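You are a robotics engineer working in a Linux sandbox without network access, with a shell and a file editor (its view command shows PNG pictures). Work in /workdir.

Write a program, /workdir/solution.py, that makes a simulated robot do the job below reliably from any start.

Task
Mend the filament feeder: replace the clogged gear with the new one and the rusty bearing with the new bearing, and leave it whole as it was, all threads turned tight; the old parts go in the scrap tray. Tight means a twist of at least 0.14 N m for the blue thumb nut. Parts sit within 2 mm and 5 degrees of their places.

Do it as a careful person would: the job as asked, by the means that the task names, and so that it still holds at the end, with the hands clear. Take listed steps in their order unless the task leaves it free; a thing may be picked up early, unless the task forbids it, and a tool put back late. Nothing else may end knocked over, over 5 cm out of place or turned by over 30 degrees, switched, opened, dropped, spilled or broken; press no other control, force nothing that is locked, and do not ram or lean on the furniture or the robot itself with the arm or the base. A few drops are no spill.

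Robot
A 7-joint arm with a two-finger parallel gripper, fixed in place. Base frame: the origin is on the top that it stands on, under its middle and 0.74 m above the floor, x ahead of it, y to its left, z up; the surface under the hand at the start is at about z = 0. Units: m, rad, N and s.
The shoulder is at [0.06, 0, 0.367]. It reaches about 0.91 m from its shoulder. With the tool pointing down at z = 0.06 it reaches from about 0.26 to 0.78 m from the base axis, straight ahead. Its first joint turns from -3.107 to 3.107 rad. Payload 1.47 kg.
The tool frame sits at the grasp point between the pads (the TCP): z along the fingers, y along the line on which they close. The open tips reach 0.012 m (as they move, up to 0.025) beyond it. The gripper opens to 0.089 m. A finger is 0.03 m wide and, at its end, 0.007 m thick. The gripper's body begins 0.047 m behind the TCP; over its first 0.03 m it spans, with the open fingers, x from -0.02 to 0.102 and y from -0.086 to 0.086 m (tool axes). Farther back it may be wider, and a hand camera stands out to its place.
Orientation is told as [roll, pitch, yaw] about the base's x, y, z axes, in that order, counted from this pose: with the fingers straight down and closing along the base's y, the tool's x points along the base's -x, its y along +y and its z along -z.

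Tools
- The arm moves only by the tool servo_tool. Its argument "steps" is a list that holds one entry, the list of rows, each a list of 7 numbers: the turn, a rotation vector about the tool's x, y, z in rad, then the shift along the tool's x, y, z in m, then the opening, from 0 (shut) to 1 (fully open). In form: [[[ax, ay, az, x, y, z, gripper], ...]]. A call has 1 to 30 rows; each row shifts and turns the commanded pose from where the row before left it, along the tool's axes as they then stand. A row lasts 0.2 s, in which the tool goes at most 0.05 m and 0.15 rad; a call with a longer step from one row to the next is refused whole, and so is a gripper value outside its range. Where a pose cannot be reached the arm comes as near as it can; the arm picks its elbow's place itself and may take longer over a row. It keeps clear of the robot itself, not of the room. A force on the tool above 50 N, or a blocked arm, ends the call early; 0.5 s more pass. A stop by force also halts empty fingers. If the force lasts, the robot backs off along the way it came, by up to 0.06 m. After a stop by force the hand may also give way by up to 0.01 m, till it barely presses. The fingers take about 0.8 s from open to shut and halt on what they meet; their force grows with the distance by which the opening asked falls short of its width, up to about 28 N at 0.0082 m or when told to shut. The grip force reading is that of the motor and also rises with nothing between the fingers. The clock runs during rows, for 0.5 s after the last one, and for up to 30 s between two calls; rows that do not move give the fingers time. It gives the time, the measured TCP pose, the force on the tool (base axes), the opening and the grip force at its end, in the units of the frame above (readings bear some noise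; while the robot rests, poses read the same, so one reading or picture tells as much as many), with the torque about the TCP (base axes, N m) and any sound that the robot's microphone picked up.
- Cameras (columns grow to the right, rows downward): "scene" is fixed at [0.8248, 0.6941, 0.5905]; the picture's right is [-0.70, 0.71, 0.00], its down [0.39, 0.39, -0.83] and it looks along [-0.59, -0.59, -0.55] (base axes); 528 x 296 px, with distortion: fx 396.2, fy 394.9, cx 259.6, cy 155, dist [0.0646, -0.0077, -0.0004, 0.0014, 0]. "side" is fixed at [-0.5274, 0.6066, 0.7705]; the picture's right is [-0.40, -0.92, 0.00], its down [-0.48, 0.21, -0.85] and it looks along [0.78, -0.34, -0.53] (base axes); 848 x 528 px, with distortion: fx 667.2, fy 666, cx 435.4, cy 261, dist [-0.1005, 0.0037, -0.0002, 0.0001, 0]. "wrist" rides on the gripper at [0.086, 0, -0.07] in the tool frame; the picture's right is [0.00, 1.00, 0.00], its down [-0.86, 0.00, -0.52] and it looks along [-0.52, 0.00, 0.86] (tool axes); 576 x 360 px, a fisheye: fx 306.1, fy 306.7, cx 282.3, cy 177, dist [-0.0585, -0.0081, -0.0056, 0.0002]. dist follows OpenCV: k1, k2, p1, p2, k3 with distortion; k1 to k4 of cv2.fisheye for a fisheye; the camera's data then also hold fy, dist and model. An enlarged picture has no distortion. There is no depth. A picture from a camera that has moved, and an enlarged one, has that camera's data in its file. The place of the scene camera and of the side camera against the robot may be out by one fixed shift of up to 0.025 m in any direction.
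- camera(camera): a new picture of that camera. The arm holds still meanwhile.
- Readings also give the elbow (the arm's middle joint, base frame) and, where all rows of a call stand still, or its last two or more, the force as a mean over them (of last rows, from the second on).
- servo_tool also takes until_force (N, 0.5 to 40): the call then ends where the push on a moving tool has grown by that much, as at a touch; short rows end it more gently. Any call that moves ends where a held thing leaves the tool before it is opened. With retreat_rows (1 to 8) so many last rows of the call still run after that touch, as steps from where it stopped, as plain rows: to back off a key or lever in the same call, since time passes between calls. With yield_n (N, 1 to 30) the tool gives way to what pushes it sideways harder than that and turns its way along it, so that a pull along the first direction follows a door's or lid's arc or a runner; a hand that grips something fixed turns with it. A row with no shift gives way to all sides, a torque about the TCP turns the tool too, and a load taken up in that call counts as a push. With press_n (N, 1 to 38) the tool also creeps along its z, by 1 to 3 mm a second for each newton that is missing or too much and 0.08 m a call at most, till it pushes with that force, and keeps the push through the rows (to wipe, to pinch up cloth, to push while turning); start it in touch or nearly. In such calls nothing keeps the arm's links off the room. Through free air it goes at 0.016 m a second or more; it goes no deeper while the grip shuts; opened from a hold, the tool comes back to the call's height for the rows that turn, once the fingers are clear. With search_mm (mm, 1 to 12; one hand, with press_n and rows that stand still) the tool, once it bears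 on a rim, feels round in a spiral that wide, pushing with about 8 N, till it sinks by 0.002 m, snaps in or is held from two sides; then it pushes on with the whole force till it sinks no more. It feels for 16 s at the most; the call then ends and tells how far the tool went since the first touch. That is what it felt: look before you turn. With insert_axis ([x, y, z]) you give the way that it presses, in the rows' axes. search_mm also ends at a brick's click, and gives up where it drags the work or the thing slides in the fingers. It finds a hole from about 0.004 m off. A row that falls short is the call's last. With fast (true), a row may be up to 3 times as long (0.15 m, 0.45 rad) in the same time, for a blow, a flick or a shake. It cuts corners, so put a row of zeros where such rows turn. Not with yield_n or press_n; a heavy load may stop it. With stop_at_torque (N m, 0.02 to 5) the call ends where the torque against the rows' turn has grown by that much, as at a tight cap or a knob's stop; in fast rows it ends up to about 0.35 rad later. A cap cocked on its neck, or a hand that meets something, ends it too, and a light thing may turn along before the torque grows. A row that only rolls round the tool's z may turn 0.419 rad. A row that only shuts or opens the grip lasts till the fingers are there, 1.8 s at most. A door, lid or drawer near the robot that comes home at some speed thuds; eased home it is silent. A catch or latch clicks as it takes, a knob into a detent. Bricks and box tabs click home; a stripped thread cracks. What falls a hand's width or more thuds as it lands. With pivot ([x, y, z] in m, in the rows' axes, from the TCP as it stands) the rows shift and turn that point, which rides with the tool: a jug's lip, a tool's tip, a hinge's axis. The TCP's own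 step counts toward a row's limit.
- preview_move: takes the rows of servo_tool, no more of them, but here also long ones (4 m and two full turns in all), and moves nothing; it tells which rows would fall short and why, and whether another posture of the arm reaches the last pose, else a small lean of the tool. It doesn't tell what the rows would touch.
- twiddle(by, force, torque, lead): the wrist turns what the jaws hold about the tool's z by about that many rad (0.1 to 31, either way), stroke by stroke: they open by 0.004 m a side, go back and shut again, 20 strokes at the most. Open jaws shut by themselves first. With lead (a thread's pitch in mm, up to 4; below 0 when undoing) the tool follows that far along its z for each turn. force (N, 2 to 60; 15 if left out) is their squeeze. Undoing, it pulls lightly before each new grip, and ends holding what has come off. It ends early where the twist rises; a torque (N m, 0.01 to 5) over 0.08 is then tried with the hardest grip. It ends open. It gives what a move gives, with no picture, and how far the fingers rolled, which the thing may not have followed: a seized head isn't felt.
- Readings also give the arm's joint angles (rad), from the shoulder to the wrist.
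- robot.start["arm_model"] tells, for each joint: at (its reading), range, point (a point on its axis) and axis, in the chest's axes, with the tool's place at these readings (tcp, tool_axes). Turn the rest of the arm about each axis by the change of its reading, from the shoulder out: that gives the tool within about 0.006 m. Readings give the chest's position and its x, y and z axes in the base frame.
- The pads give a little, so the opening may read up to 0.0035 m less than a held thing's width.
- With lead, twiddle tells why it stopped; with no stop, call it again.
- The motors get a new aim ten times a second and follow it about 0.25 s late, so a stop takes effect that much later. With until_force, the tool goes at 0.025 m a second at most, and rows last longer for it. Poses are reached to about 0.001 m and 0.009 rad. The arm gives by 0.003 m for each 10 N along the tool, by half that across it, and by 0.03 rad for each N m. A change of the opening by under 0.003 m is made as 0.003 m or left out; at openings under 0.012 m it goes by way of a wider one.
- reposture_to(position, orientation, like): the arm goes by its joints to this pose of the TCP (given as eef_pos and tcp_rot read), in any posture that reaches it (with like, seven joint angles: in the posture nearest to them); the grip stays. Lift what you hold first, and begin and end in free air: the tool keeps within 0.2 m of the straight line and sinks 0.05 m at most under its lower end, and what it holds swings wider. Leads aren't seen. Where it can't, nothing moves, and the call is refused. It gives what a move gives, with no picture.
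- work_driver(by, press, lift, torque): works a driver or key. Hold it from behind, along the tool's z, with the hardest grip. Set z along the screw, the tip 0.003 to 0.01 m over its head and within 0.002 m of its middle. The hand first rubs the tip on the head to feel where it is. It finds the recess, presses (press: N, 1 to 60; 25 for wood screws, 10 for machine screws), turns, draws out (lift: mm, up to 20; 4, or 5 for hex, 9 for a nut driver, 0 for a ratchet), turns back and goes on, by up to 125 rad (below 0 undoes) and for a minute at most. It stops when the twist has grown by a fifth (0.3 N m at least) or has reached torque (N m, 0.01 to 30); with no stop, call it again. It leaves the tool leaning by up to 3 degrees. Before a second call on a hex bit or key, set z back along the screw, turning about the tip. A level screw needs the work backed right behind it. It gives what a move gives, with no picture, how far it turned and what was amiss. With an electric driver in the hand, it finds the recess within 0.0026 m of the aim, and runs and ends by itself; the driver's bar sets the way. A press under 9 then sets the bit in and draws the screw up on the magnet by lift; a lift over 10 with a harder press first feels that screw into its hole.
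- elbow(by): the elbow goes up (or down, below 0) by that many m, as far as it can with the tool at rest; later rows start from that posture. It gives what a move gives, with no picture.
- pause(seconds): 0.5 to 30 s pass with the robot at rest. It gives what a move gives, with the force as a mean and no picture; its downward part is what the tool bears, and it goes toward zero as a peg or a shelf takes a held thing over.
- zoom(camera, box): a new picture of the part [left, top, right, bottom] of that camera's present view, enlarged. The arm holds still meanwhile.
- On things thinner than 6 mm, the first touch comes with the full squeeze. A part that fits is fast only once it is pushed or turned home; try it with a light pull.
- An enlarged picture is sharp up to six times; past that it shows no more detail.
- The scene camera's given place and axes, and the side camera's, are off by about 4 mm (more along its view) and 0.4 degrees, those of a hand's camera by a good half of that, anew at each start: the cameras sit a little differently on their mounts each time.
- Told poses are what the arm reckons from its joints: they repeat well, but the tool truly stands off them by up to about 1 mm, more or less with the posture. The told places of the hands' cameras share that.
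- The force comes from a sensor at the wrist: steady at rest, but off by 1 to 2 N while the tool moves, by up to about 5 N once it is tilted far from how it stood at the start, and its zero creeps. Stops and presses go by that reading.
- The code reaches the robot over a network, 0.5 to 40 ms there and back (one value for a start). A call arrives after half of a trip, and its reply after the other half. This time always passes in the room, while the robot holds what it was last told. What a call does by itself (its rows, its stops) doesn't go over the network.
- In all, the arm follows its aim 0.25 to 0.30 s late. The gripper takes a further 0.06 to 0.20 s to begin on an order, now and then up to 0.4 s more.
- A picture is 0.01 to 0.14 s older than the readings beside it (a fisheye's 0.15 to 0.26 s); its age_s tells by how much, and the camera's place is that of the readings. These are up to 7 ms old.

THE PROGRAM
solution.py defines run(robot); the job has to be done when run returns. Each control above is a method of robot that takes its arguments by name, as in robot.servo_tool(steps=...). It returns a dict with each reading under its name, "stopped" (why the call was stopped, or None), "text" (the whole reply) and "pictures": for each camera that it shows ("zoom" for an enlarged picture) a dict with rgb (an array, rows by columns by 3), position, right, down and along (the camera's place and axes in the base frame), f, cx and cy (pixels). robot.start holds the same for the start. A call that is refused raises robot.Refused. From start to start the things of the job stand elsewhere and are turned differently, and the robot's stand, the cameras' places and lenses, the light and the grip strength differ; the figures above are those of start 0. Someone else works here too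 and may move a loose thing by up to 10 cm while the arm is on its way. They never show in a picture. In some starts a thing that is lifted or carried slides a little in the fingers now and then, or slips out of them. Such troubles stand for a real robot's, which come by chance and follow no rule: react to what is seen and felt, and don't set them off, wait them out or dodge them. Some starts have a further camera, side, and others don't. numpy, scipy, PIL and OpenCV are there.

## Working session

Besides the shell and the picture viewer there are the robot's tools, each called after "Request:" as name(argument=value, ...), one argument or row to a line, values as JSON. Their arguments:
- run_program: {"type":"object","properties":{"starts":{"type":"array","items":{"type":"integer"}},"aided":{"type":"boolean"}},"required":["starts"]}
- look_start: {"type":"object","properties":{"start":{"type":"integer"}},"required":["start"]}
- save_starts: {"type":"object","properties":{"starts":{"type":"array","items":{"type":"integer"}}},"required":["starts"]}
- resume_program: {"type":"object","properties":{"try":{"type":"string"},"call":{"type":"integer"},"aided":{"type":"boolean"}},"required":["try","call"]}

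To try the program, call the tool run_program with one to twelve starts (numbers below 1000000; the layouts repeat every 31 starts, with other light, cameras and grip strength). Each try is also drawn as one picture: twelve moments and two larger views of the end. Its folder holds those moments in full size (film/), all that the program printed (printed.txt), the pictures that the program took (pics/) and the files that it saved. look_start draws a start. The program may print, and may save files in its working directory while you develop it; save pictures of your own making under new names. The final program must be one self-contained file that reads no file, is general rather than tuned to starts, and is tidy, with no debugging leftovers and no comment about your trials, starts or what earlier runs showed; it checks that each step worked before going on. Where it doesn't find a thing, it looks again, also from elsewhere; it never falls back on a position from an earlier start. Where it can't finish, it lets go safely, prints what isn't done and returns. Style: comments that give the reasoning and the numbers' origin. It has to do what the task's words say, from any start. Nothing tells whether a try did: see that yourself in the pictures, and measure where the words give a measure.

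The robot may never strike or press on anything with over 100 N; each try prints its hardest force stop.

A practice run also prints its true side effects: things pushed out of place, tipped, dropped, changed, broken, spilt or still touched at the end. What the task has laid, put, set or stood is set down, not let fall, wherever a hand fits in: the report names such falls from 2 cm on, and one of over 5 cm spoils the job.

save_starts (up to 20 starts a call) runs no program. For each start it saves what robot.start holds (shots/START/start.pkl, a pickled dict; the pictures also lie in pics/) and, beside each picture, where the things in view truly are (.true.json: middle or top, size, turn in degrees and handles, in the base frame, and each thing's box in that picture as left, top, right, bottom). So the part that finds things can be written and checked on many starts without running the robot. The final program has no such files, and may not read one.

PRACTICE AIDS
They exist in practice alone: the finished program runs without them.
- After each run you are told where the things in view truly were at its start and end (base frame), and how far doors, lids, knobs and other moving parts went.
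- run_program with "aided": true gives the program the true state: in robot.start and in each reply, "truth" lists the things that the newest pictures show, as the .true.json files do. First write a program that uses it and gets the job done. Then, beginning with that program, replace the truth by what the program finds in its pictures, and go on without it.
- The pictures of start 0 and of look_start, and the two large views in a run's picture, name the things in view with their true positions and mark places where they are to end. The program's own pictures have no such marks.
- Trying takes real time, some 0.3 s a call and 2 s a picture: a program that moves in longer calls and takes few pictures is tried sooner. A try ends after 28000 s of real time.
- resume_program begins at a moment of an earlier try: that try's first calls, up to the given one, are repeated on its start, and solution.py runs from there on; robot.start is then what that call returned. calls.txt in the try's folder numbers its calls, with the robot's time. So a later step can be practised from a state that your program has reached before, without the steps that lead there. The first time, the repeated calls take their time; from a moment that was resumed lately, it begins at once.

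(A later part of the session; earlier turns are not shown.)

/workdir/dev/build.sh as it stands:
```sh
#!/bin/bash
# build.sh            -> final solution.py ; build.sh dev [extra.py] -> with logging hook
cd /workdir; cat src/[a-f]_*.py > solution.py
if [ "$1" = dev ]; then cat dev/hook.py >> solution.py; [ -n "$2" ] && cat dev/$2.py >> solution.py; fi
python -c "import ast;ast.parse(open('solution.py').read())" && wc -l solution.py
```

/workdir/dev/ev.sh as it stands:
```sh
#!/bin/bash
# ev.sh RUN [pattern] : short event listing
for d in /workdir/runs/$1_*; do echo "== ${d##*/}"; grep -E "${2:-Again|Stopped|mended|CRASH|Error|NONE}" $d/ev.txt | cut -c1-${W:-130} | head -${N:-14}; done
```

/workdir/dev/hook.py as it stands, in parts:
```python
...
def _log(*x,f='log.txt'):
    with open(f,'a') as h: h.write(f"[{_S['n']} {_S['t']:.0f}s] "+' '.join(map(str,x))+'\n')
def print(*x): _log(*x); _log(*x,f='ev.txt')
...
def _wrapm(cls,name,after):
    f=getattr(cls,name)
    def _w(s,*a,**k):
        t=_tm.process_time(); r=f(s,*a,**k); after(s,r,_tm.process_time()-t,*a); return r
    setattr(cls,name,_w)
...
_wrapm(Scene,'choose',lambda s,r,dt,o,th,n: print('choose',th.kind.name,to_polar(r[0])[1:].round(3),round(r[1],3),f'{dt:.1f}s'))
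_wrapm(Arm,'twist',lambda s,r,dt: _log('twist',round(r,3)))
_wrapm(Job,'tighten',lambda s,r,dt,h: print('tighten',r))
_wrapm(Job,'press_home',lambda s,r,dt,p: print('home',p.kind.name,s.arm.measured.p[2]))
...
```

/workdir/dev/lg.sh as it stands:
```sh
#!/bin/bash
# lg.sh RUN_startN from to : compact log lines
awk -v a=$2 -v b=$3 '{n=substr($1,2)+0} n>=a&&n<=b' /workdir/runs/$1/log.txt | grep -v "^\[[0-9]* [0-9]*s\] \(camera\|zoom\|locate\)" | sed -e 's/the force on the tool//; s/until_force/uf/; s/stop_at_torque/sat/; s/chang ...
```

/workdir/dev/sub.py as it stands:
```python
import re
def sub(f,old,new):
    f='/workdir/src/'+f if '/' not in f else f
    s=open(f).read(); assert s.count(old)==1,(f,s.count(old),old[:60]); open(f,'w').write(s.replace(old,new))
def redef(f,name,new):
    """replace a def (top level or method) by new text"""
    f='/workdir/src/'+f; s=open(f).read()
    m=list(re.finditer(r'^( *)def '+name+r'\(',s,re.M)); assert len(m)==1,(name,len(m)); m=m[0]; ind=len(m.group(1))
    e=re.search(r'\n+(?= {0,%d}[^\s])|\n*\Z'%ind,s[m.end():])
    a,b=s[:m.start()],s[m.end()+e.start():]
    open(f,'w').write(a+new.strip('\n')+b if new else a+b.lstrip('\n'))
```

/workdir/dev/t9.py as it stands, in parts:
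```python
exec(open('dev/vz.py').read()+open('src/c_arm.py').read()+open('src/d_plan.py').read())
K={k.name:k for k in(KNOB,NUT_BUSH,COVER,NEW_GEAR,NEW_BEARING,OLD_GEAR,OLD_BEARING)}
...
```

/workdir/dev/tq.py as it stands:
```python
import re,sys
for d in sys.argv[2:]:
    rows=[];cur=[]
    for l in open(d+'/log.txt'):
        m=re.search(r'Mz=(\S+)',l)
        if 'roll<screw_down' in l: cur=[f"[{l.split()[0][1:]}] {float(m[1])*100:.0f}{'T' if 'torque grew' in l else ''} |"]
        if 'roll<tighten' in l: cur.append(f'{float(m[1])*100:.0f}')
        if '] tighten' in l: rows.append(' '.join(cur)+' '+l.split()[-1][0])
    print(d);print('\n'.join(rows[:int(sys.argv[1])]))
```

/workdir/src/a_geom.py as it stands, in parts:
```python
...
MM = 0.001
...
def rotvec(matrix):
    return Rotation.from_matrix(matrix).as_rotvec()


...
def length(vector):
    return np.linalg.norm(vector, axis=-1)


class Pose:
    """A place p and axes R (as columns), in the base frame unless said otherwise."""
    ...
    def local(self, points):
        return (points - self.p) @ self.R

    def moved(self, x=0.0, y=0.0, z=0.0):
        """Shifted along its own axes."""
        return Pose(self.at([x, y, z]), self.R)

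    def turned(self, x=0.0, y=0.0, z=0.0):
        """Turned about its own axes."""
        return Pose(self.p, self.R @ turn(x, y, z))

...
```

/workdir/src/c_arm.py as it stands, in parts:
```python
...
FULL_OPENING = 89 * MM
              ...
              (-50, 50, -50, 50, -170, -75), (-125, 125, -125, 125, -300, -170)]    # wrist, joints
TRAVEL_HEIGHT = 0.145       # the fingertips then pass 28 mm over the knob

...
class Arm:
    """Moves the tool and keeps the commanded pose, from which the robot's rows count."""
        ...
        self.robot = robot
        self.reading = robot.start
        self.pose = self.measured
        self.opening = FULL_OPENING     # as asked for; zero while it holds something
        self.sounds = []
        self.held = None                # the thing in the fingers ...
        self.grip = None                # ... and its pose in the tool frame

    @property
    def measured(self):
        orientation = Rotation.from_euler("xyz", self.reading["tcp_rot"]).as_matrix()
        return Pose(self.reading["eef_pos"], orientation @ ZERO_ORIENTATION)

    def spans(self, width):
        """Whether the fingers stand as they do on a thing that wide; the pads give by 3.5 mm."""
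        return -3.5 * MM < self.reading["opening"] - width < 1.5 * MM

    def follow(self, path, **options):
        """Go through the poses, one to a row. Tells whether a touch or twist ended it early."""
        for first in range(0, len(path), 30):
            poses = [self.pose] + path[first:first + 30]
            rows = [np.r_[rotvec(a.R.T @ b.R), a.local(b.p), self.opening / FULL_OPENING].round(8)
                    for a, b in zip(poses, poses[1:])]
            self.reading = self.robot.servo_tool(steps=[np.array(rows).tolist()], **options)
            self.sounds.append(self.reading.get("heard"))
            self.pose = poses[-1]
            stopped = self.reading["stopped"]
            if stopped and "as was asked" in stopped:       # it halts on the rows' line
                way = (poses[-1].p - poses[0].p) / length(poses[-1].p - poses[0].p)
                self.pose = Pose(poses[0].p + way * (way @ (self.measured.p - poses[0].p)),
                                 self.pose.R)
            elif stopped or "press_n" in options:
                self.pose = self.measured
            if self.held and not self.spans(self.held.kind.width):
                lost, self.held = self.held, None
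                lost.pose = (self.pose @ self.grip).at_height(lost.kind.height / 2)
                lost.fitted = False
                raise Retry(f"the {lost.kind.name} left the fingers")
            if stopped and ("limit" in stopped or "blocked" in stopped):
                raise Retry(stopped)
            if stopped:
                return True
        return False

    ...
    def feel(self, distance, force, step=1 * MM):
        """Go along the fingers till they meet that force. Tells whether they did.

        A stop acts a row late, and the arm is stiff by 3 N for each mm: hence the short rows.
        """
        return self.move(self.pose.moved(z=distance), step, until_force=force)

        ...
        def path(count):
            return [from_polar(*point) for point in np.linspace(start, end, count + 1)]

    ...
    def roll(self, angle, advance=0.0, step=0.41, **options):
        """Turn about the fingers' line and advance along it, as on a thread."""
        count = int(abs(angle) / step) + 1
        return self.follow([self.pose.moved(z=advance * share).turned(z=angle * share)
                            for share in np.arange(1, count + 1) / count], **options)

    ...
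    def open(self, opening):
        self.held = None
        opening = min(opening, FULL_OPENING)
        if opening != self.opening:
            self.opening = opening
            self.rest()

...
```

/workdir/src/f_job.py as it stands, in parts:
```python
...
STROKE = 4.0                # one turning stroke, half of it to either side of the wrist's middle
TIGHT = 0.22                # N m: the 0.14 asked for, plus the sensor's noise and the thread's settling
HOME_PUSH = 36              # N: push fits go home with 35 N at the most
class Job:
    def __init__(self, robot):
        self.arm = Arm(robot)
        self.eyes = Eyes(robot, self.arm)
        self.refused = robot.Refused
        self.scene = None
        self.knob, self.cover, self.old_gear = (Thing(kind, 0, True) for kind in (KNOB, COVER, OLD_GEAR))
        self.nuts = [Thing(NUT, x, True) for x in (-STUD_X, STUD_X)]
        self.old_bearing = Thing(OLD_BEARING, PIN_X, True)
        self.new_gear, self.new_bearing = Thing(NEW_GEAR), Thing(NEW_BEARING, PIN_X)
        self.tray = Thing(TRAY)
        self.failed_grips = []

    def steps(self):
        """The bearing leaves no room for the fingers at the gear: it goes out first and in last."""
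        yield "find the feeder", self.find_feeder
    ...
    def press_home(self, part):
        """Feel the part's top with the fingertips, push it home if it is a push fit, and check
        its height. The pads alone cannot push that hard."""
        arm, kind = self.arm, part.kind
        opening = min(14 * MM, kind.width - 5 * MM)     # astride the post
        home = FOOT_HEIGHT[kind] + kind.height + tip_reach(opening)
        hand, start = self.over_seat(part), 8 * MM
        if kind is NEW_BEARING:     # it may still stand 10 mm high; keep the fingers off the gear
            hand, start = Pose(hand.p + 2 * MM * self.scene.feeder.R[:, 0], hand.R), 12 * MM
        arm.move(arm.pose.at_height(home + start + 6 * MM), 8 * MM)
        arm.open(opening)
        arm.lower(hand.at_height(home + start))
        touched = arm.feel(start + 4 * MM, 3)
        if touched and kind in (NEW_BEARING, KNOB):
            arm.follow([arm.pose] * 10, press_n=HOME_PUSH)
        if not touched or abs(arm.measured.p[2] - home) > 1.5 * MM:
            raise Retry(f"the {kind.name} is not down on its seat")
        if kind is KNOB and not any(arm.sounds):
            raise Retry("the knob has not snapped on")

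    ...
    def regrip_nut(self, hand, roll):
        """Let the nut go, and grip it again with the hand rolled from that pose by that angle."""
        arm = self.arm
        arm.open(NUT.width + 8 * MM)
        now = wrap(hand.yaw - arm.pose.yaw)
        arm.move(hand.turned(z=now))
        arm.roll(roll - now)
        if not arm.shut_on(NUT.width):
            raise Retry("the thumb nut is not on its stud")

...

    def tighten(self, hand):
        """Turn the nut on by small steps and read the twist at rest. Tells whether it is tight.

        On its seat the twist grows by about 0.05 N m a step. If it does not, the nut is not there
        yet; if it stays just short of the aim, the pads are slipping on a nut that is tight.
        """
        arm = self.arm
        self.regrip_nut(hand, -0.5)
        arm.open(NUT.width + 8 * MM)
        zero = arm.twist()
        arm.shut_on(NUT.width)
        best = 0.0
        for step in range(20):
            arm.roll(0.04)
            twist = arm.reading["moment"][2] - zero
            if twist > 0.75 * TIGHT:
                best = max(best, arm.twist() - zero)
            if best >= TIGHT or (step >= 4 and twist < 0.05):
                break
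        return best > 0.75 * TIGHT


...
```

```bash
cd /workdir && cat > /tmp/e.py <<'EOF'
exec(open('dev/sub.py').read())
redef('c_arm.py','twist','''
    @property
    def twist(self):
        return self.reading["moment"][2]
''')
sub('dev/hook.py',"_wrapm(Arm,'twist',lambda s,r,dt: _log('twist',round(r,3)))\n","")
sub('c_arm.py','''            poses = [self.pose] + path[first:first + 30]
            rows = [np.r_[rotvec(a.R.T @ b.R), a.local(b.p), self.opening / FULL_OPENING].round(8)
                    for a, b in zip(poses, poses[1:])]
            self.reading = self.robot.servo_tool(steps=[np.array(rows).tolist()], **options)
            self.sounds.append(self.reading.get("heard"))
            self.pose = poses[-1]
            stopped = self.reading["stopped"]
            if stopped and "as was asked" in stopped:       # it halts on the rows' line
                way = (poses[-1].p - poses[0].p) / length(poses[-1].p - poses[0].p)
                self.pose = Pose(poses[0].p + way * (way @ (self.measured.p - poses[0].p)),
                                 self.pose.R)
            elif stopped or "press_n" in options:
                self.pose = self.measured
''','''            start = self.pose.p
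            rows = [self.row_to(pose) for pose in path[first:first + 30]]
            self.reading = self.robot.servo_tool(steps=[rows], **options)
            self.sounds.append(self.reading.get("heard"))
            stopped = self.reading["stopped"]
            if stopped and "as was asked" in stopped:       # it halts on the rows' line
                way = (self.pose.p - start) / max(length(self.pose.p - start), 1e-9)
                self.pose = Pose(start + way * (way @ (self.measured.p - start)), self.pose.R)
            elif stopped:
                self.pose = self.measured
            elif "press_n" in options:
                self.pose = self.measured.moved(z=options["press_n"] * GIVE)
''')
sub('c_arm.py','''    def follow(self, path, **options):''','''    def row_to(self, goal):
        """The next row. The robot reads four decimals; what that cuts off goes into the row after."""
        row = np.r_[rotvec(self.pose.R.T @ goal.R), self.pose.local(goal.p)].round(4)
        self.pose = self.pose.moved(*row[3:]).turned(*row[:3])
        return [*row.tolist(), float(self.opening / FULL_OPENING)]

    def follow(self, path, **options):''')
sub('c_arm.py','''TRAVEL_HEIGHT = 0.145 ''','''GIVE = 0.3 * MM             # of the arm along the fingers, for each N
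TRAVEL_HEIGHT = 0.145 ''')
sub('f_job.py','''            arm.follow([arm.pose] * 10, press_n=HOME_PUSH)
''','''            way = arm.measured.p[2] - home + HOME_PUSH * GIVE + 2 * MM
            arm.feel(way, HOME_PUSH, way / 29)      # in one call, as the force counts from its start
''')
sub('f_job.py','''TIGHT = 0.22                # N m: the 0.14 asked for, plus the sensor's noise and the thread's settling''','''TIGHT = 0.14                # N m, as asked for''')
sub('f_job.py','''        arm.roll(roll - now)
''','''        arm.roll(roll - now)
        self.idle_twist = arm.twist
''')
sub('f_job.py','''        self.failed_grips = []

    def steps''','''        self.failed_grips = []
        self.idle_twist = 0.0       # what the sensor reads with open fingers

    def steps''')
redef('f_job.py','tighten','''
    def tighten(self, hand):
        """Turn the nut on by small steps and read the twist after each. Tells whether it is tight.

        On its seat the twist grows by 0.04 N m a step, till the pads slip at about twice what is
        asked for. Slipping pads make the readings scatter, so their median counts.
        """
        self.regrip_nut(hand, -0.4)
        twists = []
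        for _ in range(16):
            self.arm.roll(0.04)
            twists.append(self.arm.twist - self.idle_twist)
            if len(twists) >= 3 and min(twists[-3:]) > 1.5 * TIGHT:
                return True
            if len(twists) >= 5 and max(twists) < 0.5 * TIGHT:
                return False
        return np.median(twists[-8:]) > TIGHT + 0.01
''')
EOF
python /tmp/e.py && dev/build.sh dev && python dev/tr.py 2>/dev/null | head -40
```

```text
1518 solution.py
0 F[0.38,0.175] 180 r364 sh[320,175] G[-25,-88]r433 B[-75,-194]r540 T[115,47]r241@120 L[-13,286]@12 
1 F[0.392,-0.145] 135 r362 sh[337,132] G[15,108]r323 B[-24,-78]r417 
2 F[0.27,-0.125] 0 r244 sh[-210,125] G[-54,-117]r287 B[110,-41]r360 
3 F[0.32,-0.175] 0 r313 sh[-260,175] G[-112,-10]r236 B[-42,-74]r330 T[230,30]r511@0 L[108,277]@-14 
4 F[0.43,0.175] 180 r409 sh[370,175] G[-103,-5]r506 B[-286,-16]r683 T[230,30]r201@0 
5 F[0.43,0.275] 180 r461 sh[370,275] G[-241,-194]r770 B[-108,-101]r608 L[43,320]@-5 
6 F[0.35,0.103] 45 r307 sh[-278,132] G[-286,-119]r251 B[2,-101]r364 T[141,-21]r445@83 L[116,250]@19 
7 F[0.18,-0.286] 135 r310 sh[287,-117] G[-173,24]r480 B[41,-102]r246 T[129,21]r209@82 L[28,264]@7 
8 F[0.27,-0.125] 0 r244 sh[-210,125] G[98,-58]r358 B[15,-133]r342 T[230,30]r450@0 L[100,285]@0 
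9 F[0.38,0.275] 180 r421 sh[320,275] G[-33,-60]r486 B[-249,96]r596 T[230,30]r261@0 
10 F[0.43,0.275] 180 r461 sh[370,275] G[-118,-116]r625 B[-40,-127]r574 T[230,30]r282@0 L[47,271]@13 
11 F[0.35,0.103] 45 r307 sh[-278,132] G[34,103]r313 B[75,-16]r382tilt19 T[229,30]r517@0 L[130,307]@-10 
12 F[0.392,-0.216] 135 r396 sh[387,82] G[170,-54]r256 B[76,-4]r323tilt25 T[230,29]r166@0 L[-14,247]@-7 
13 F[0.43,0.275] -180 r461 sh[370,275] G[-96,-44]r564 B[-22,-158]r584 T[230,30]r282@0 L[-53,271]@15 
14 F[0.225,-0.43] 90 r460 sh[430,165] G[-154,25]r600 B[79,-160]r478 T[230,30]r241@0 L[-57,263]@17 
15 F[0.225,-0.43] 90 r460 sh[430,165] G[0,-72]r490 B[30,-132]r498 T[230,30]r241@0 L[-72,225]@-3 
16 F[0.175,0.32] 90 r340 sh[-320,115] G[-148,-143]r310 B[-211,-123]r261 T[230,30]r556@0 
17 F[0.286,0.18] -135 r288 sh[287,-33] G[-63,-76]r352 B[-82,79]r385 T[13,91]r300@-2 L[-6,282]@8 
18 F[0.392,-0.216] 135 r396 sh[387,82] G[82,-45]r330 B[-34,-93]r456 T[230,29]r166@0 L[16,253]@4 
19 F[0.32,-0.175] 0 r313 sh[-260,175] G[-256,-92]r267 B[-73,-118]r347 
20 F[0.225,-0.43] 90 r460 sh[430,165] G[-34,-187]r582 B[-269,-177]r778 T[230,30]r241@0 L[-38,266]@6 
21 F[0.392,-0.216] 135 r396 sh[387,82] G[-69,81]r456 B[-134,21]r524 T[230,29]r166@0 L[-1,223]@-4 
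22 F[0.18,-0.286] 135 r310 sh[287,-117] G[-173,-105]r459 B[-287,-185]r578 
23 F[0.38,0.175] 180 r364 sh[320,175] G[-296,72]r624 B[191,-58]r266 T[97,-85]r342@83 L[-37,254]@17 
24 F[0.225,-0.43] 90 r460 sh[430,165] G[-3,94]r438 B[68,7]r394tilt14 T[230,30]r241@0 L[-75,280]@-1 
25 F[0.18,-0.286] 135 r310 sh[287,-117] G[16,98]r346 B[-110,-44]r404 T[131,19]r207@-52 L[48,290]@4 
26 F[0.225,-0.43] 90 r460 sh[430,165] G[68,-117]r458 B[64,90]r373 T[230,30]r241@0 L[-46,278]@-10 
27 F[0.216,0.393] -135 r422 sh[388,168] G[8,-185]r518 B[-92,-151]r576 T[139,21]r289@-42 L[28,244]@2 
28 F[0.225,-0.43] 90 r460 sh[430,165] G[72,39]r379 B[-291,-1]r739 T[230,30]r241@0 
29 F[0.43,0.225] 180 r433 sh[370,225] G[-115,0]r534 B[-223,34]r623 L[-92,195]@-4 
30 F[0.43,0.175] 180 r409 sh[370,175] G[49,-70]r403 B[-16,39]r409tilt27 T[90,87]r293@-57 L[58,319]@6 
31 F[0.38,0.175] 180 r364 sh[320,175] G[-25,-88]r433 B[-75,-194]r540 T[115,47]r241@120 
32 F[0.392,-0.145] 135 r362 sh[337,132] G[15,108]r323 B[-24,-78]r417 T[129,42]r226@128 
33 F[0.27,-0.125] 0 r244 sh[-210,125] G[-54,-117]r287 B[110,-41]r360 
34 F[0.32,-0.175] 0 r313 sh[-260,175] G[-112,-10]r236 B[-42,-74]r330 T[230,30]r511@0 L[108,277]@-14 
35 F[0.43,0.175] 180 r409 sh[370,175] G[-103,-5]r506 B[-286,-16]r683 L[38,261]@11 
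36 F[0.43,0.275] 180 r461 sh[370,275] G[-241,-194]r770 B[-108,-101]r608 T[126,-57]r412@89 
37 F[0.35,0.103] 45 r307 sh[-278,132] G[-286,-119]r251 B[2,-101]r364 T[141,-21]r445@83 
38 F[0.18,-0.286] 135 r310 sh[287,-117] G[-173,24]r480 B[41,-102]r246 T[129,21]r209@82 L[28,264]@7 
39 F[0.27,-0.125] 0 r244 sh[-210,125] G[98,-58]r358 B[15,-133]r342 T[230,30]r450@0 L[100,285]@0 
```

Request:
run_program(
  starts=[5,12,18,3,20,6],
  aided=true,
)

```text
start 5: the program ran to its end; ended at 1014 s after 662 calls; force stops 0; side effects: none; picture: runs/030_start5/film.png
truly, at the start (base frame, m): new gear middle [0.671, 0.469, 0.008], turned -14.0 degrees; new bearing middle [0.538, 0.376, 0.006], turned -19.0 degrees; feeder cover middle [0.43, 0.275, 0.072], turned 180.0 degrees; blue thumb nut middle [0.475, 0.275, 0.082], turned 180.0 degrees; blue thumb nut middle [0.385, 0.275, 0.082], turned 180.0 degrees; red hand knob middle [0.43, 0.275, 0.085], turned 180.0 degrees; clogged gear middle [0.43, 0.275, 0.057], turned 180.0 degrees; rusty bearing middle [0.41, 0.275, 0.057], turned 180.0 degrees; feeder scrap top [0.304, 0.332, 0.004], turned -91.0 degrees; leaflet middle [0.387, -0.045, 0.133], turned 175.0 degrees
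truly, at the end (base frame, m): new gear middle [0.43, 0.275, 0.057], turned -9.0 degrees; new bearing middle [0.411, 0.275, 0.057], turned -61.0 degrees; feeder cover middle [0.43, 0.275, 0.071], turned 180.0 degrees; blue thumb nut middle [0.385, 0.275, 0.082], turned -161.0 degrees; blue thumb nut middle [0.475, 0.275, 0.083], turned -164.0 degrees; red hand knob middle [0.43, 0.275, 0.085], turned 174.0 degrees; clogged gear middle [0.303, 0.31, 0.012], turned -135.0 degrees; rusty bearing middle [0.304, 0.354, 0.01], turned -120.0 degrees; feeder scrap top [0.304, 0.332, 0.004], turned -91.0 degrees; scrap tray middle [0.304, 0.332, 0.014], turned -91.0 degrees; spares block middle [0.63, 0.315, 0.006], turned 180.0 degrees; leaflet middle [0.387, -0.045, 0.133], turned 175.0 degrees; pleated filter middle [-0.04, 0.3, 0.025], turned -178.0 degrees; filter grille middle [-0.06, 0.385, 0.025], turned -177.0 degrees; filter fan middle [-0.12, 0.27, 0.025], turned 178.0 degrees

start 12: the program ran to its end; ended at 1161 s after 745 calls; force stops 1, the hardest at 77 N; side effects: none; picture: runs/030_start12/film.png
truly, at the start (base frame, m): new gear middle [0.31, -0.057, 0.008], turned 124.0 degrees; new bearing middle [0.341, -0.16, 0.01], turned -92.0 degrees; feeder cover middle [0.392, -0.216, 0.072], turned 135.0 degrees; blue thumb nut middle [0.424, -0.247, 0.082], turned 135.0 degrees; blue thumb nut middle [0.361, -0.184, 0.082], turned 135.0 degrees; red hand knob middle [0.392, -0.216, 0.085], turned 135.0 degrees; feeder scrap top [0.209, -0.074, 0.004], turned 135.0 degrees; leaflet middle [0.227, -0.401, 0.133], turned 128.0 degrees; spares block middle [0.562, -0.329, 0.006], turned 135.0 degrees; scrap tray middle [0.209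, -0.074, 0.014], turned 135.0 degrees
truly, at the end (base frame, m): new gear middle [0.393, -0.216, 0.057], turned 89.0 degrees; new bearing middle [0.379, -0.202, 0.057], turned -113.0 degrees; feeder cover middle [0.393, -0.215, 0.072], turned 134.0 degrees; blue thumb nut middle [0.424, -0.247, 0.083], turned -172.0 degrees; blue thumb nut middle [0.361, -0.184, 0.082], turned 139.0 degrees; red hand knob middle [0.392, -0.216, 0.085], turned 120.0 degrees; clogged gear middle [0.253, -0.078, 0.012], turned -135.0 degrees; rusty bearing middle [0.237, -0.103, 0.01], turned 135.0 degrees; feeder scrap top [0.209, -0.074, 0.004], turned 135.0 degrees; scrap tray middle [0.209, -0.074, 0.014], turned 135.0 degrees; leaflet middle [0.222, -0.41, 0.133], turned 129.0 degrees; pleated filter middle [0.078, 0.134, 0.025], turned 137.0 degrees; spares block middle [0.562, -0.329, 0.006], turned 135.0 degrees; filter grille middle [0.124, 0.209, 0.025], turned 138.0 degrees; carbon cartridge middle [0.081, 0.258, 0.025], turned 140.0 degrees

start 18: the program ran to its end; ended at 514 s after 357 calls; force stops 0; side effects: none; picture: runs/030_start18/film.png
truly, at the start (base frame, m): new gear middle [0.366, -0.126, 0.008], turned 44.0 degrees; new bearing middle [0.482, -0.174, 0.006], turned 85.0 degrees; feeder cover middle [0.392, -0.216, 0.072], turned 135.0 degrees; blue thumb nut middle [0.424, -0.247, 0.082], turned 135.0 degrees; blue thumb nut middle [0.361, -0.184, 0.082], turned 135.0 degrees; red hand knob middle [0.392, -0.216, 0.085], turned 135.0 degrees; feeder scrap top [0.209, -0.074, 0.004], turned 135.0 degrees; leaflet middle [0.202, -0.384, 0.133], turned 139.0 degrees; scrap tray middle [0.209, -0.074, 0.014], turned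 135.0 degrees; spares block middle [0.562, -0.329, 0.006], turned 135.0 degrees
truly, at the end (base frame, m): new gear middle [0.366, -0.126, 0.008], turned 44.0 degrees; new bearing middle [0.482, -0.174, 0.006], turned 85.0 degrees; feeder cover middle [0.398, -0.03, 0.005], turned 180.0 degrees; blue thumb nut middle [0.433, -0.13, 0.007], turned 174.0 degrees; blue thumb nut middle [0.387, -0.32, 0.007], turned 126.0 degrees; red hand knob middle [0.323, -0.275, 0.007], turned 155.0 degrees; clogged gear middle [0.292, -0.19, 0.008], turned 134.0 degrees; rusty bearing middle [0.242, -0.098, 0.01], turned 135.0 degrees; feeder scrap top [0.209, -0.074, 0.004], turned 135.0 degrees; scrap tray middle [0.209, -0.074, 0.014], turned 135.0 degrees; leaflet middle [0.202, -0.384, 0.133], turned 139.0 degrees; spares block middle [0.562, -0.329, 0.006], turned 135.0 degrees; pleated filter middle [0.078, 0.134, 0.025], turned 137.0 degrees; filter grille middle [0.124, 0.209, 0.025], turned 138.0 degrees

start 3: the program ran to its end; ended at 1066 s after 691 calls; force stops 1, the hardest at 91 N; side effects: none; picture: runs/030_start3/film.png
truly, at the start (base frame, m): new gear middle [0.208, -0.185, 0.008], turned -11.0 degrees; new bearing middle [0.278, -0.249, 0.006], turned 63.0 degrees; feeder cover middle [0.32, -0.175, 0.072], turned 0.0 degrees; blue thumb nut middle [0.275, -0.175, 0.082], turned 0.0 degrees; blue thumb nut middle [0.365, -0.175, 0.082], turned 0.0 degrees; red hand knob middle [0.32, -0.175, 0.085], turned 0.0 degrees; rusty bearing middle [0.34, -0.175, 0.057], turned 0.0 degrees; feeder scrap top [0.55, -0.145, 0.004], turned 0.0 degrees; leaflet middle [0.428, 0.102, 0.133], turned -14.0 degrees; scrap tray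 middle [0.55, -0.145, 0.014], turned 0.0 degrees; pleated filter middle [0.79, -0.2, 0.025], turned 2.0 degrees
truly, at the end (base frame, m): new gear middle [0.32, -0.175, 0.057], turned 29.0 degrees; new bearing middle [0.34, -0.175, 0.057], turned 111.0 degrees; feeder cover middle [0.32, -0.175, 0.071], turned 0.0 degrees; blue thumb nut middle [0.275, -0.175, 0.083], turned -72.0 degrees; blue thumb nut middle [0.365, -0.175, 0.082], turned 18.0 degrees; red hand knob middle [0.32, -0.175, 0.085], turned -14.0 degrees; clogged gear middle [0.527, -0.144, 0.012], turned -15.0 degrees; rusty bearing middle [0.571, -0.144, 0.01], turned -15.0 degrees; feeder scrap top [0.55, -0.145, 0.004], turned 0.0 degrees; scrap tray middle [0.55, -0.145, 0.014], turned 0.0 degrees; leaflet middle [0.428, 0.102, 0.133], turned -14.0 degrees; pleated filter middle [0.79, -0.2, 0.025], turned 2.0 degrees; filter grille middle [0.81, -0.285, 0.025], turned 3.0 degrees; filter fan middle [0.87, -0.17, 0.025], turned -2.0 degrees; carbon cartridge middle [0.875, -0.29, 0.025], turned 5.0 degrees; filter grille middle [0.905, -0.075, 0.025], turned 4.0 degrees

start 20: the program ran to its end; ended at 1038 s after 682 calls; force stops 0; side effects: none; picture: runs/030_start20/film.png
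truly, at the start (base frame, m): new gear middle [0.412, -0.464, 0.008], turned -73.0 degrees; new bearing middle [0.402, -0.699, 0.006], turned -167.0 degrees; feeder cover middle [0.225, -0.43, 0.072], turned 90.0 degrees; blue thumb nut middle [0.225, -0.475, 0.082], turned 90.0 degrees; blue thumb nut middle [0.225, -0.385, 0.082], turned 90.0 degrees; red hand knob middle [0.225, -0.43, 0.085], turned 90.0 degrees; rusty bearing middle [0.225, -0.41, 0.057], turned 90.0 degrees; feeder scrap top [0.195, -0.2, 0.004], turned 90.0 degrees; scrap tray middle [0.195, -0.2, 0.014], turned 90.0 degrees; leaflet middle [-0.041, -0.468, 0.133], turned 96.0 degrees
truly, at the end (base frame, m): new gear middle [0.225, -0.43, 0.057], turned -83.0 degrees; new bearing middle [0.225, -0.411, 0.057], turned 164.0 degrees; feeder cover middle [0.225, -0.431, 0.071], turned 90.0 degrees; blue thumb nut middle [0.225, -0.475, 0.083], turned 26.0 degrees; blue thumb nut middle [0.225, -0.385, 0.082], turned 100.0 degrees; red hand knob middle [0.225, -0.43, 0.085], turned 86.0 degrees; clogged gear middle [0.225, -0.22, 0.012], turned 179.0 degrees; rusty bearing middle [0.194, -0.222, 0.01], turned 120.0 degrees; feeder scrap top [0.195, -0.2, 0.004], turned 90.0 degrees; scrap tray middle [0.195, -0.2, 0.014], turned 90.0 degrees; pleated filter middle [0.25, 0.04, 0.025], turned 92.0 degrees; filter grille middle [0.335, 0.06, 0.025], turned 93.0 degrees; leaflet middle [-0.041, -0.468, 0.133], turned 96.0 degrees; filter fan middle [0.22, 0.12, 0.025], turned 88.0 degrees; carbon cartridge middle [0.34, 0.125, 0.025], turned 95.0 degrees; filter grille middle [0.125, 0.155, 0.025], turned 94.0 degrees

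start 6: the program ran to its end; ended at 1340 s after 825 calls; force stops 4, the hardest at 58 N; side effects: none; picture: runs/030_start6/film.png
truly, at the start (base frame, m): new gear middle [0.232, -0.183, 0.008], turned 66.0 degrees; new bearing middle [0.423, 0.033, 0.006], turned 150.0 degrees; feeder cover middle [0.35, 0.103, 0.072], turned 45.0 degrees; blue thumb nut middle [0.318, 0.071, 0.082], turned 45.0 degrees; blue thumb nut middle [0.382, 0.134, 0.082], turned 45.0 degrees; red hand knob middle [0.35, 0.103, 0.085], turned 45.0 degrees; feeder scrap top [0.464, 0.188, 0.004], turned 128.0 degrees; scrap tray middle [0.464, 0.188, 0.014], turned 128.0 degrees; leaflet middle [0.255, 0.362, 0.133], turned 64.0 degrees; spares block middle [0.237, -0.067, 0.006], turned 45.0 degrees
truly, at the end (base frame, m): new gear middle [0.35, 0.102, 0.057], turned 160.0 degrees; new bearing middle [0.364, 0.116, 0.057], turned -160.0 degrees; feeder cover middle [0.349, 0.102, 0.072], turned 45.0 degrees; blue thumb nut middle [0.318, 0.071, 0.083], turned 77.0 degrees; blue thumb nut middle [0.382, 0.134, 0.082], turned 62.0 degrees; red hand knob middle [0.35, 0.103, 0.085], turned 38.0 degrees; clogged gear middle [0.477, 0.17, 0.012], turned 16.0 degrees; rusty bearing middle [0.448, 0.206, 0.01], turned 30.0 degrees; feeder scrap top [0.464, 0.188, 0.004], turned 129.0 degrees; scrap tray middle [0.464, 0.188, 0.014], turned 129.0 degrees; leaflet middle [0.255, 0.362, 0.133], turned 64.0 degrees; spares block middle [0.237, -0.067, 0.006], turned 45.0 degrees
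```

```bash
cd /workdir && W=170 N=20 dev/ev.sh 030 "Again|Stopped|mended|CRASH|Error|NONE|tighten"; python dev/tq.py 6 runs/030_start{5,12,3,20,6}
```

```text
== 030_start12
[281 407s] Again: the arm falls short.
[379 567s] measure new bearing [ 0.452 -0.247  0.042] NONE
[395 590s] measure new bearing [ 0.465 -0.218  0.09 ] NONE
[434 659s] Again: stopped in row 16: the force on the tool passed its limit at 77 N (the readings are from after the stop); the commanded pose is now the measured one.
[589 925s] tighten True
[685 1075s] tighten True
[745 1161s] The feeder is mended and the old parts are in the scrap tray.
== 030_start18
[305 451s] Again: the hand has no room for the clogged gear.
[311 457s] Again: the hand has no room for the clogged gear.
[317 464s] Again: the hand has no room for the clogged gear.
[323 470s] Again: the hand has no room for the clogged gear.
[329 477s] Again: the hand has no room for the clogged gear.
[335 484s] Again: the hand has no room for the clogged gear.
[341 490s] Again: the hand has no room for the clogged gear.
[347 497s] Again: the hand has no room for the clogged gear.
[357 514s] Stopped, as it failed 8 times. Not done: put the clogged gear in the scrap tray; fit the new gear; fit the new bearing; fit the cover; fit the thumb nut; fit t
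== 030_start20
[348 526s] Again: the new bearing needs a straighter grip.
[532 812s] tighten True
[628 960s] tighten True
[682 1038s] The feeder is mended and the old parts are in the scrap tray.
== 030_start3
[377 576s] Again: stopped in row 20: the force on the tool passed its limit at 91 N (the readings are from after the stop); the commanded pose is now the measured one.
[545 844s] tighten True
[641 992s] tighten True
[691 1066s] The feeder is mended and the old parts are in the scrap tray.
== 030_start5
[317 472s] Again: the new gear needs a straighter grip.
[510 791s] tighten True
[612 939s] tighten True
[662 1014s] The feeder is mended and the old parts are in the scrap tray.
== 030_start6
[35 39s] measure new gear [ 0.203 -0.209 -0.02 ] NONE
[55 62s] measure new gear [ 0.251 -0.079  0.008] NONE
[69 76s] measure new gear [ 0.21  -0.216 -0.026] NONE
[403 606s] Again: stopped in row 27: the force on the tool passed its limit at 58 N (the readings are from after the stop); the commanded pose is now the measured one.
[429 665s] Again: stopped in row 28: the force on the tool passed its limit at 53 N (the readings are from after the stop); the commanded pose is now the measured one.
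[456 733s] Again: stopped in row 27: the force on the tool passed its limit at 53 N (the readings are from after the stop); the commanded pose is now the measured one.
[488 805s] Again: stopped in row 27: the force on the tool passed its limit at 50 N (the readings are from after the stop); the commanded pose is now the measured one.
[554 933s] Again: something is in the way of the hand.
[672 1113s] tighten True
[770 1265s] tighten True
[825 1340s] The feeder is mended and the old parts are in the scrap tray.
runs/030_start5
[501] -24T | 17 11 18 20 19 T
[596] -20T | 15 18 18 18 18 12 11 18 16 21 20 26 T
runs/030_start12
[576] -3T | 2 11 18 23 19 21 27 26 25 T
[674] -7T | 13 13 11 19 23 26 22 T
runs/030_start3
[525] -8T | 9 16 15 24 21 17 17 22 21 19 14 19 19 20 24 25 T
[630] -8T | 12 23 27 20 23 23 26 T
runs/030_start20
[512] -12T | 16 21 25 20 27 22 23 14 20 15 14 21 18 17 19 14 T
[615] -20T | 15 21 21 20 17 20 28 27 26 T
runs/030_start6
[659] -3T | 11 12 15 19 15 21 23 25 22 T
[758] -5T | 2 8 12 14 14 23 25 23 T
```

```bash
cd /workdir && dev/lg.sh 030_start3 360 385; echo; dev/lg.sh 030_start12 422 436; echo;  dev/lg.sh 030_start6 392 405
```

```text
[360] move<rise 12  p=[.2789,-.2486,.1453] r=[-.002,.002,2.266] F=[-.4,.1,-.8] o=.0216 Mz=.0 e=32,-1  
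[361] travel<slide_on 9  p=[.3408,-.1742,.1449] r=[.003,.0,-3.141] F=[-.8,.1,-.9] o=.0216 Mz=.0 e=31,0  
[362] move<lower<slide_on 17 {'uf': 5} p=[.3407,-.1746,.0945] r=[.004,.0,3.141] F=[-.5,.0,-.5] o=.0216 Mz=.0 e=89,-1  
[363] rest<lower<slide_on 1  p=[.3406,-.1745,.0944] r=[.004,.0,3.141] F=[-.5,.0,-.6] o=.0216 Mz=.0 e=89,-1  
[364] move<feel<slide_on 11 {'uf': 6} p=[.3406,-.1748,.0903] r=[.004,.0,3.141] F=[-.9,-.2,-.3] o=.0216 Mz=.01 e=94,-1   row 8:  touch
[365] slide_on 3 {'press_n': 6, 'search_mm': 5} p=[.3392,-.1751,.0864] r=[-.007,.025,3.14] F=[-.1,-.9,.0] o=.0216 Mz=.01 e=97,-2   row 3: it sank and bears again, or is held from two sides; 
[366] wiggle 30 {'press_n': 12} p=[.3402,-.1752,.0747] r=[-.005,.021,-3.138] F=[-1.2,2.9,1.4] o=.0216 Mz=.16 e=112,-2  
[367] rest<open 1  p=[.3401,-.1751,.0746] r=[-.005,.021,-3.14] F=[-.3,.0,-.5] o=.0316 Mz=.01 e=111,-1  
[368] move<press_home 5  p=[.3397,-.1753,.1035] r=[-.005,.023,-3.138] F=[-.5,.1,-.4] o=.0316 Mz=.01 e=76,-1  
[369] rest<open<press_home 1  p=[.3397,-.1753,.1035] r=[-.005,.023,-3.14] F=[-.5,.0,-.2] o=.0137 Mz=.01 e=77,-1  
[370] move<lower<press_home 2 {'uf': 5} p=[.3419,-.1746,.0979] r=[.0,.005,3.136] F=[-.5,.0,-.4] o=.0137 Mz=.01 e=85,-1  
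[371] rest<lower<press_home 1  p=[.3418,-.1745,.098] r=[-.002,.005,3.136] F=[-.3,.3,-.4] o=.0137 Mz=.01 e=85,-1  
[372] lower<press_home 2  p=[.3431,-.1739,.0989] r=[.0,.005,3.138] F=[-.3,.2,-.3] o=.0137 Mz=.01 e=84,0  
[373] lower<press_home 2  p=[.3421,-.1753,.0988] r=[-.002,.005,3.136] F=[-.9,.3,-.4] o=.0137 Mz=.0 e=85,-1  
[374] lower<press_home 2  p=[.3431,-.174,.0989] r=[.0,.005,3.136] F=[-.6,.1,-.4] o=.0137 Mz=.01 e=85,0  
[375] lower<press_home 2  p=[.3424,-.1754,.0985] r=[-.002,.005,3.136] F=[-.3,-.3,-.1] o=.0137 Mz=.01 e=85,-1  
[376] move<feel<press_home 17 {'uf': 3} p=[.3426,-.1753,.0873] r=[-.002,.005,3.136] F=[-.1,.4,.2] o=.0137 Mz=.0 e=98,-1   row 15:  touch
[377] move<feel<press_home 29 {'uf': 36} p=[.343,-.1754,.0875] r=[-.004,.002,3.136] F=[-.7,.2,.2] o=.0137 Mz=.0 e=98,-1   row 20:  passed its limit at 91 N (the
[377] Again: stopped in row 20:  passed its limit at 91 N (the readings are from after the stop); the commanded pose is now the measured one.
[378] move<rise<withdraw 3  p=[.3422,-.1755,.144] r=[.0,.005,3.136] F=[-.4,-.1,-.3] o=.0137 Mz=.0 e=32,0  
[379] rest<open<take_off 1  p=[.3422,-.1755,.1439] r=[.0,.005,3.136] F=[-.6,.1,-.4] o=.0336 Mz=.0 e=32,0  
[380] travel<take_off 3  p=[.3413,-.1746,.1441] r=[.002,-.002,-3.138] F=[-.6,.0,.0] o=.0336 Mz=.0 e=32,0  
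[381] move<lower<take_off 17 {'uf': 5} p=[.3408,-.175,.077] r=[.002,-.003,-3.138] F=[-.4,.0,-.1] o=.0336 Mz=.0 e=110,0  
[382] rest<lower<take_off 1  p=[.3407,-.1749,.0771] r=[.002,-.003,-3.138] F=[-.4,-.1,.3] o=.0336 Mz=.0 e=110,0  
[383] lower<take_off 2  p=[.3407,-.1749,.0771] r=[.002,-.003,-3.138] F=[-.2,.1,-.3] o=.0336 Mz=.0 e=110,0  
[384] lower<take_off 2  p=[.3407,-.1749,.0771] r=[.002,-.003,-3.138] F=[-.5,.3,-.2] o=.0336 Mz=.0 e=110,0  
[385] lower<take_off 2  p=[.3405,-.1739,.078] r=[.002,-.003,-3.138] F=[-.5,.4,-.1] o=.0336 Mz=.0 e=108,0  

[422] move<lower<slide_on 16 {'uf': 5} p=[.3787,-.2017,.0991] r=[.002,-.001,2.351] F=[.1,.9,.2] o=.0221 Mz=.0 e=112,5  
[423] rest<lower<slide_on 1  p=[.3786,-.2017,.0993] r=[.002,-.001,2.351] F=[.2,1.2,.1] o=.0221 Mz=.0 e=112,4  
[424] move<feel<slide_on 11 {'uf': 6} p=[.3789,-.2019,.0918] r=[.002,-.001,2.351] F=[.3,.9,.2] o=.0221 Mz=.01 e=120,6   row 11:  touch
[425] wiggle 30 {'press_n': 12} p=[.3801,-.2031,.0757] r=[-.002,.004,2.351] F=[-2.3,.9,11.5] o=.0221 Mz=.11 e=136,9  
[426] rest<open 1  p=[.3801,-.2031,.0756] r=[-.002,.004,2.351] F=[.2,1.0,.3] o=.0317 Mz=.0 e=136,9  
[427] move<press_home 5  p=[.3789,-.2017,.1034] r=[-.002,.004,2.351] F=[.1,1.1,.0] o=.0317 Mz=-.01 e=108,7  
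[428] rest<open<press_home 1  p=[.379,-.2018,.1034] r=[-.002,.004,2.351] F=[-.2,.8,.4] o=.0136 Mz=.0 e=108,7  
[429] move<lower<press_home 2 {'uf': 5} p=[.376,-.1981,.0975] r=[.005,-.005,2.351] F=[.0,1.1,.5] o=.0136 Mz=.01 e=112,8  
[430] rest<lower<press_home 1  p=[.3762,-.1982,.0977] r=[.005,-.005,2.351] F=[-.2,.8,.1] o=.0136 Mz=.01 e=112,8  
[431] lower<press_home 2  p=[.3767,-.1989,.0977] r=[.005,-.005,2.351] F=[.5,.9,-.1] o=.0136 Mz=.01 e=112,8  
[432] lower<press_home 2  p=[.3772,-.1999,.0987] r=[.005,-.005,2.351] F=[.1,.9,.1] o=.0136 Mz=-.01 e=112,8  
[433] move<feel<press_home 16 {'uf': 3} p=[.3776,-.1999,.0871] r=[.005,-.005,2.351] F=[.0,1.1,.6] o=.0136 Mz=.0 e=123,9   row 14:  touch
[434] move<feel<press_home 29 {'uf': 36} p=[.378,-.2,.0871] r=[.007,-.007,2.351] F=[-1.4,1.3,2.1] o=.0136 Mz=.01 e=124,9   row 16:  passed its limit at 77 N (the
[434] Again: stopped in row 16:  passed its limit at 77 N (the readings are from after the stop); the commanded pose is now the measured one.
[435] move<rise<withdraw 3  p=[.3783,-.2,.1449] r=[.005,-.005,2.351] F=[.3,.9,.2] o=.0136 Mz=.0 e=69,2  
[436] rest<open<take_off 1  p=[.3784,-.2,.1448] r=[.005,-.005,2.351] F=[.1,.9,.0] o=.0336 Mz=.0 e=70,2  

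[392] lower<slide_on 2  p=[.3639,.1176,.0944] r=[.003,.0,-2.356] F=[.1,-1.0,-.7] o=.0221 Mz=.01 e=86,-6  
[393] move<feel<slide_on 11 {'uf': 6} p=[.3638,.1165,.0892] r=[.003,.0,-2.358] F=[.1,-.9,-.2] o=.0221 Mz=.01 e=92,-7   row 8:  touch
[394] slide_on 3 {'press_n': 6, 'search_mm': 5} p=[.3641,.1158,.0871] r=[-.002,.006,-2.34] F=[.2,-.2,-.1] o=.0221 Mz=.0 e=94,-9   row 3: it sank and bears again, or is held from two sides; 
[395] wiggle 30 {'press_n': 12} p=[.3646,.1167,.0748] r=[.0,.008,-2.334] F=[-2.6,-.4,9.6] o=.0221 Mz=.14 e=109,-12  
[396] rest<open 1  p=[.3645,.1167,.0747] r=[.0,.009,-2.335] F=[.2,-.8,-.6] o=.0317 Mz=.02 e=109,-12  
[397] move<press_home 5  p=[.364,.1162,.1043] r=[.0,.009,-2.344] F=[.1,-.9,-.9] o=.0317 Mz=.0 e=73,-5  
[398] rest<open<press_home 1  p=[.3642,.1163,.1043] r=[.0,.009,-2.344] F=[.0,-.9,-.8] o=.0135 Mz=.0 e=73,-5  
[399] move<lower<press_home 2 {'uf': 5} p=[.3646,.1175,.0988] r=[-.003,-.004,-2.361] F=[.1,-1.0,-.1] o=.0135 Mz=.01 e=81,-7  
[400] rest<lower<press_home 1  p=[.3647,.1176,.099] r=[-.003,-.002,-2.361] F=[.0,-1.0,-.2] o=.0135 Mz=.02 e=81,-7  
[401] lower<press_home 2  p=[.3651,.1186,.0991] r=[-.003,-.004,-2.361] F=[-.2,-.8,-.3] o=.0135 Mz=.01 e=81,-7  
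[402] move<feel<press_home 16 {'uf': 3} p=[.365,.1189,.0874] r=[-.003,-.004,-2.361] F=[-.3,-.9,-.2] o=.0135 Mz=.01 e=95,-10   row 14:  touch
[403] move<feel<press_home 30 {'uf': 36} p=[.3659,.1188,.087] r=[.002,-.008,-2.362] F=[-.8,-1.4,1.9] o=.0139 Mz=.01 e=97,-9   row 27:  passed its limit at 58 N (the
[403] Again: stopped in row 27:  passed its limit at 58 N (the readings are from after the stop); the commanded pose is now the measured one.
[404] move<rise<withdraw 3  p=[.3655,.1191,.1456] r=[.004,-.007,-2.36] F=[.1,-.6,.1] o=.0139 Mz=-.01 e=29,5  
[405] rest<open<take_off 1  p=[.3655,.1193,.1446] r=[.004,-.007,-2.36] F=[-.3,-.9,-.6] o=.034 Mz=.01 e=29,5  
```

```bash
cd /workdir && cat > dev/x1.py <<'EOF'
def _main(robot):
    arm=Arm(robot); arm.opening=.014; z0=arm.pose.p[2]; o=''
    try:
        for i in range(26):
            arm.follow([arm.pose.moved(z=.0005)]); r=arm.reading
            o+=f" {(z0-arm.pose.p[2])*1000:.1f}:{r['wrist_force'][2]}/{r['wrist_force'][0]}@{r['eef_pos'][2]*1000:.1f}{r.get('heard') or ''}"
    except Retry as e: o+=str(e)
    print(o)
EOF
dev/build.sh dev x1; for s in 5 12 3 20 6; do grep "until_force': 36" runs/030_start$s/log.txt | tail -2 | sed -e 's/the force on the tool//; s/changed by as much.*/touch/' | cut -c1-200; done
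```

```text
1526 solution.py
[393 607s] move<feel<press_home 30 {'until_force': 36} p=[0.4068,0.2757,0.0865] r=[0.005,0.0,3.133] F=[-11.0,-6.3,28.5] o=0.0149 Mz=-0.07 e=161,4  
[656 1006s] move<feel<press_home 30 {'until_force': 36} p=[0.4305,0.2775,0.1159] r=[0.001,0.0,-3.129] F=[-9.1,-4.0,25.0] o=0.0149 Mz=-0.08 e=151,-9 snap 
[461 727s] move<feel<press_home 30 {'until_force': 36} p=[0.3782,-0.1997,0.0868] r=[0.005,0.003,2.34] F=[-10.7,8.7,33.2] o=0.0144 Mz=0.01 e=124,15  
[739 1152s] move<feel<press_home 29 {'until_force': 36} p=[0.3932,-0.2158,0.1172] r=[0.0,0.002,2.351] F=[-1.1,2.0,4.0] o=0.0136 Mz=0.0 e=109,19 snap  row 29:  touch
[409 641s] move<feel<press_home 29 {'until_force': 36} p=[0.344,-0.1752,0.0871] r=[0.003,-0.003,3.135] F=[-0.3,0.0,1.4] o=0.0139 Mz=-0.01 e=99,0   row 25:  touch
[685 1058s] move<feel<press_home 29 {'until_force': 36} p=[0.321,-0.1746,0.1173] r=[-0.002,-0.001,-3.14] F=[-1.7,0.9,4.2] o=0.0151 Mz=-0.01 e=50,-1 snap  row 26:  touch
[396 612s] move<feel<press_home 30 {'until_force': 36} p=[0.2243,-0.4078,0.0868] r=[0.001,0.001,1.571] F=[-3.3,11.9,29.3] o=0.0145 Mz=-0.03 e=158,3  
[676 1030s] move<feel<press_home 29 {'until_force': 36} p=[0.2238,-0.4312,0.117] r=[-0.002,0.0,1.59] F=[-0.8,1.2,3.6] o=0.0145 Mz=0.0 e=149,30 snap  row 29:  touch
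[519 868s] move<feel<press_home 29 {'until_force': 36} p=[0.3655,0.1176,0.0881] r=[0.002,0.0,-2.36] F=[-0.1,-1.5,-0.4] o=0.0135 Mz=0.01 e=95,-14   row 26:  touch
[819 1334s] move<feel<press_home 29 {'until_force': 36} p=[0.3502,0.1025,0.1171] r=[0.002,0.005,-2.359] F=[-1.2,-2.3,2.8] o=0.0079 Mz=0.0 e=43,1 snap  row 29:  touch
```

Request:
resume_program(
  try="030_start3",
  call=376,
)

```text
start 3: the program ran to its end; ended at 591 s after 26 calls; force stops 0; side effects: feeder idler is still touched; picture: runs/031_start3/film.png
truly, at the start (base frame, m): new gear middle [0.208, -0.185, 0.008], turned -11.0 degrees; new bearing middle [0.278, -0.249, 0.006], turned 63.0 degrees; feeder cover middle [0.32, -0.175, 0.072], turned 0.0 degrees; blue thumb nut middle [0.275, -0.175, 0.082], turned 0.0 degrees; blue thumb nut middle [0.365, -0.175, 0.082], turned 0.0 degrees; red hand knob middle [0.32, -0.175, 0.085], turned 0.0 degrees; rusty bearing middle [0.34, -0.175, 0.057], turned 0.0 degrees; feeder scrap top [0.55, -0.145, 0.004], turned 0.0 degrees; leaflet middle [0.428, 0.102, 0.133], turned -14.0 degrees; scrap tray middle [0.55, -0.145, 0.014], turned 0.0 degrees; pleated filter middle [0.79, -0.2, 0.025], turned 2.0 degrees
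truly, at the end (base frame, m): new gear middle [0.32, -0.175, 0.057], turned 29.0 degrees; new bearing middle [0.34, -0.175, 0.056], turned 113.0 degrees; feeder cover middle [0.445, -0.275, 0.005], turned -30.0 degrees; blue thumb nut middle [0.342, -0.085, 0.007], turned 28.0 degrees; blue thumb nut middle [0.411, -0.114, 0.007], turned 49.0 degrees; red hand knob middle [0.336, -0.265, 0.007], turned -54.0 degrees; clogged gear middle [0.527, -0.144, 0.012], turned -15.0 degrees; rusty bearing middle [0.571, -0.144, 0.01], turned -15.0 degrees; feeder scrap top [0.55, -0.145, 0.004], turned 0.0 degrees; scrap tray middle [0.55, -0.145, 0.014], turned 0.0 degrees; spares block middle [0.12, -0.215, 0.006], turned 0.0 degrees; leaflet middle [0.428, 0.102, 0.133], turned -14.0 degrees
```

```bash
cd /workdir && cat runs/031*/ev.txt
```

```text
[26 591s]  0.5:-0.2/-0.4@87.1 1.0:2.4/-1.2@87.1 1.5:2.6/-1.4@87.1 2.0:5.5/-2.1@87.1 2.5:5.6/-2.3@87.1 3.0:8.5/-3.4@87.0 3.5:8.4/-3.0@87.0 4.0:11.2/-3.9@87.0 4.5:11.3/-3.9@87.0 5.0:13.9/-4.6@86.9 5.5:14.0/-4.6@86.9 6.0:16.6/-5.8@86.8 6.5:16.8/-5.4@86.8 7.0:19.5/-6.5@86.8 7.5:19.9/-6.6@86.8 8.0:22.5/-7.6@86.8 8.5:22.8/-7.4@86.8 9.0:25.0/-8.6@86.8 9.5:25.2/-8.3@86.8 10.0:28.1/-9.2@86.8 10.5:28.5/-9.3@86.7 11.0:30.4/-9.8@86.7 11.5:30.5/-9.9@86.7 12.0:30.4/-10.1@86.7 12.5:32.9/-10.7@86.7 13.0:34.8/-11.3@86.7
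```

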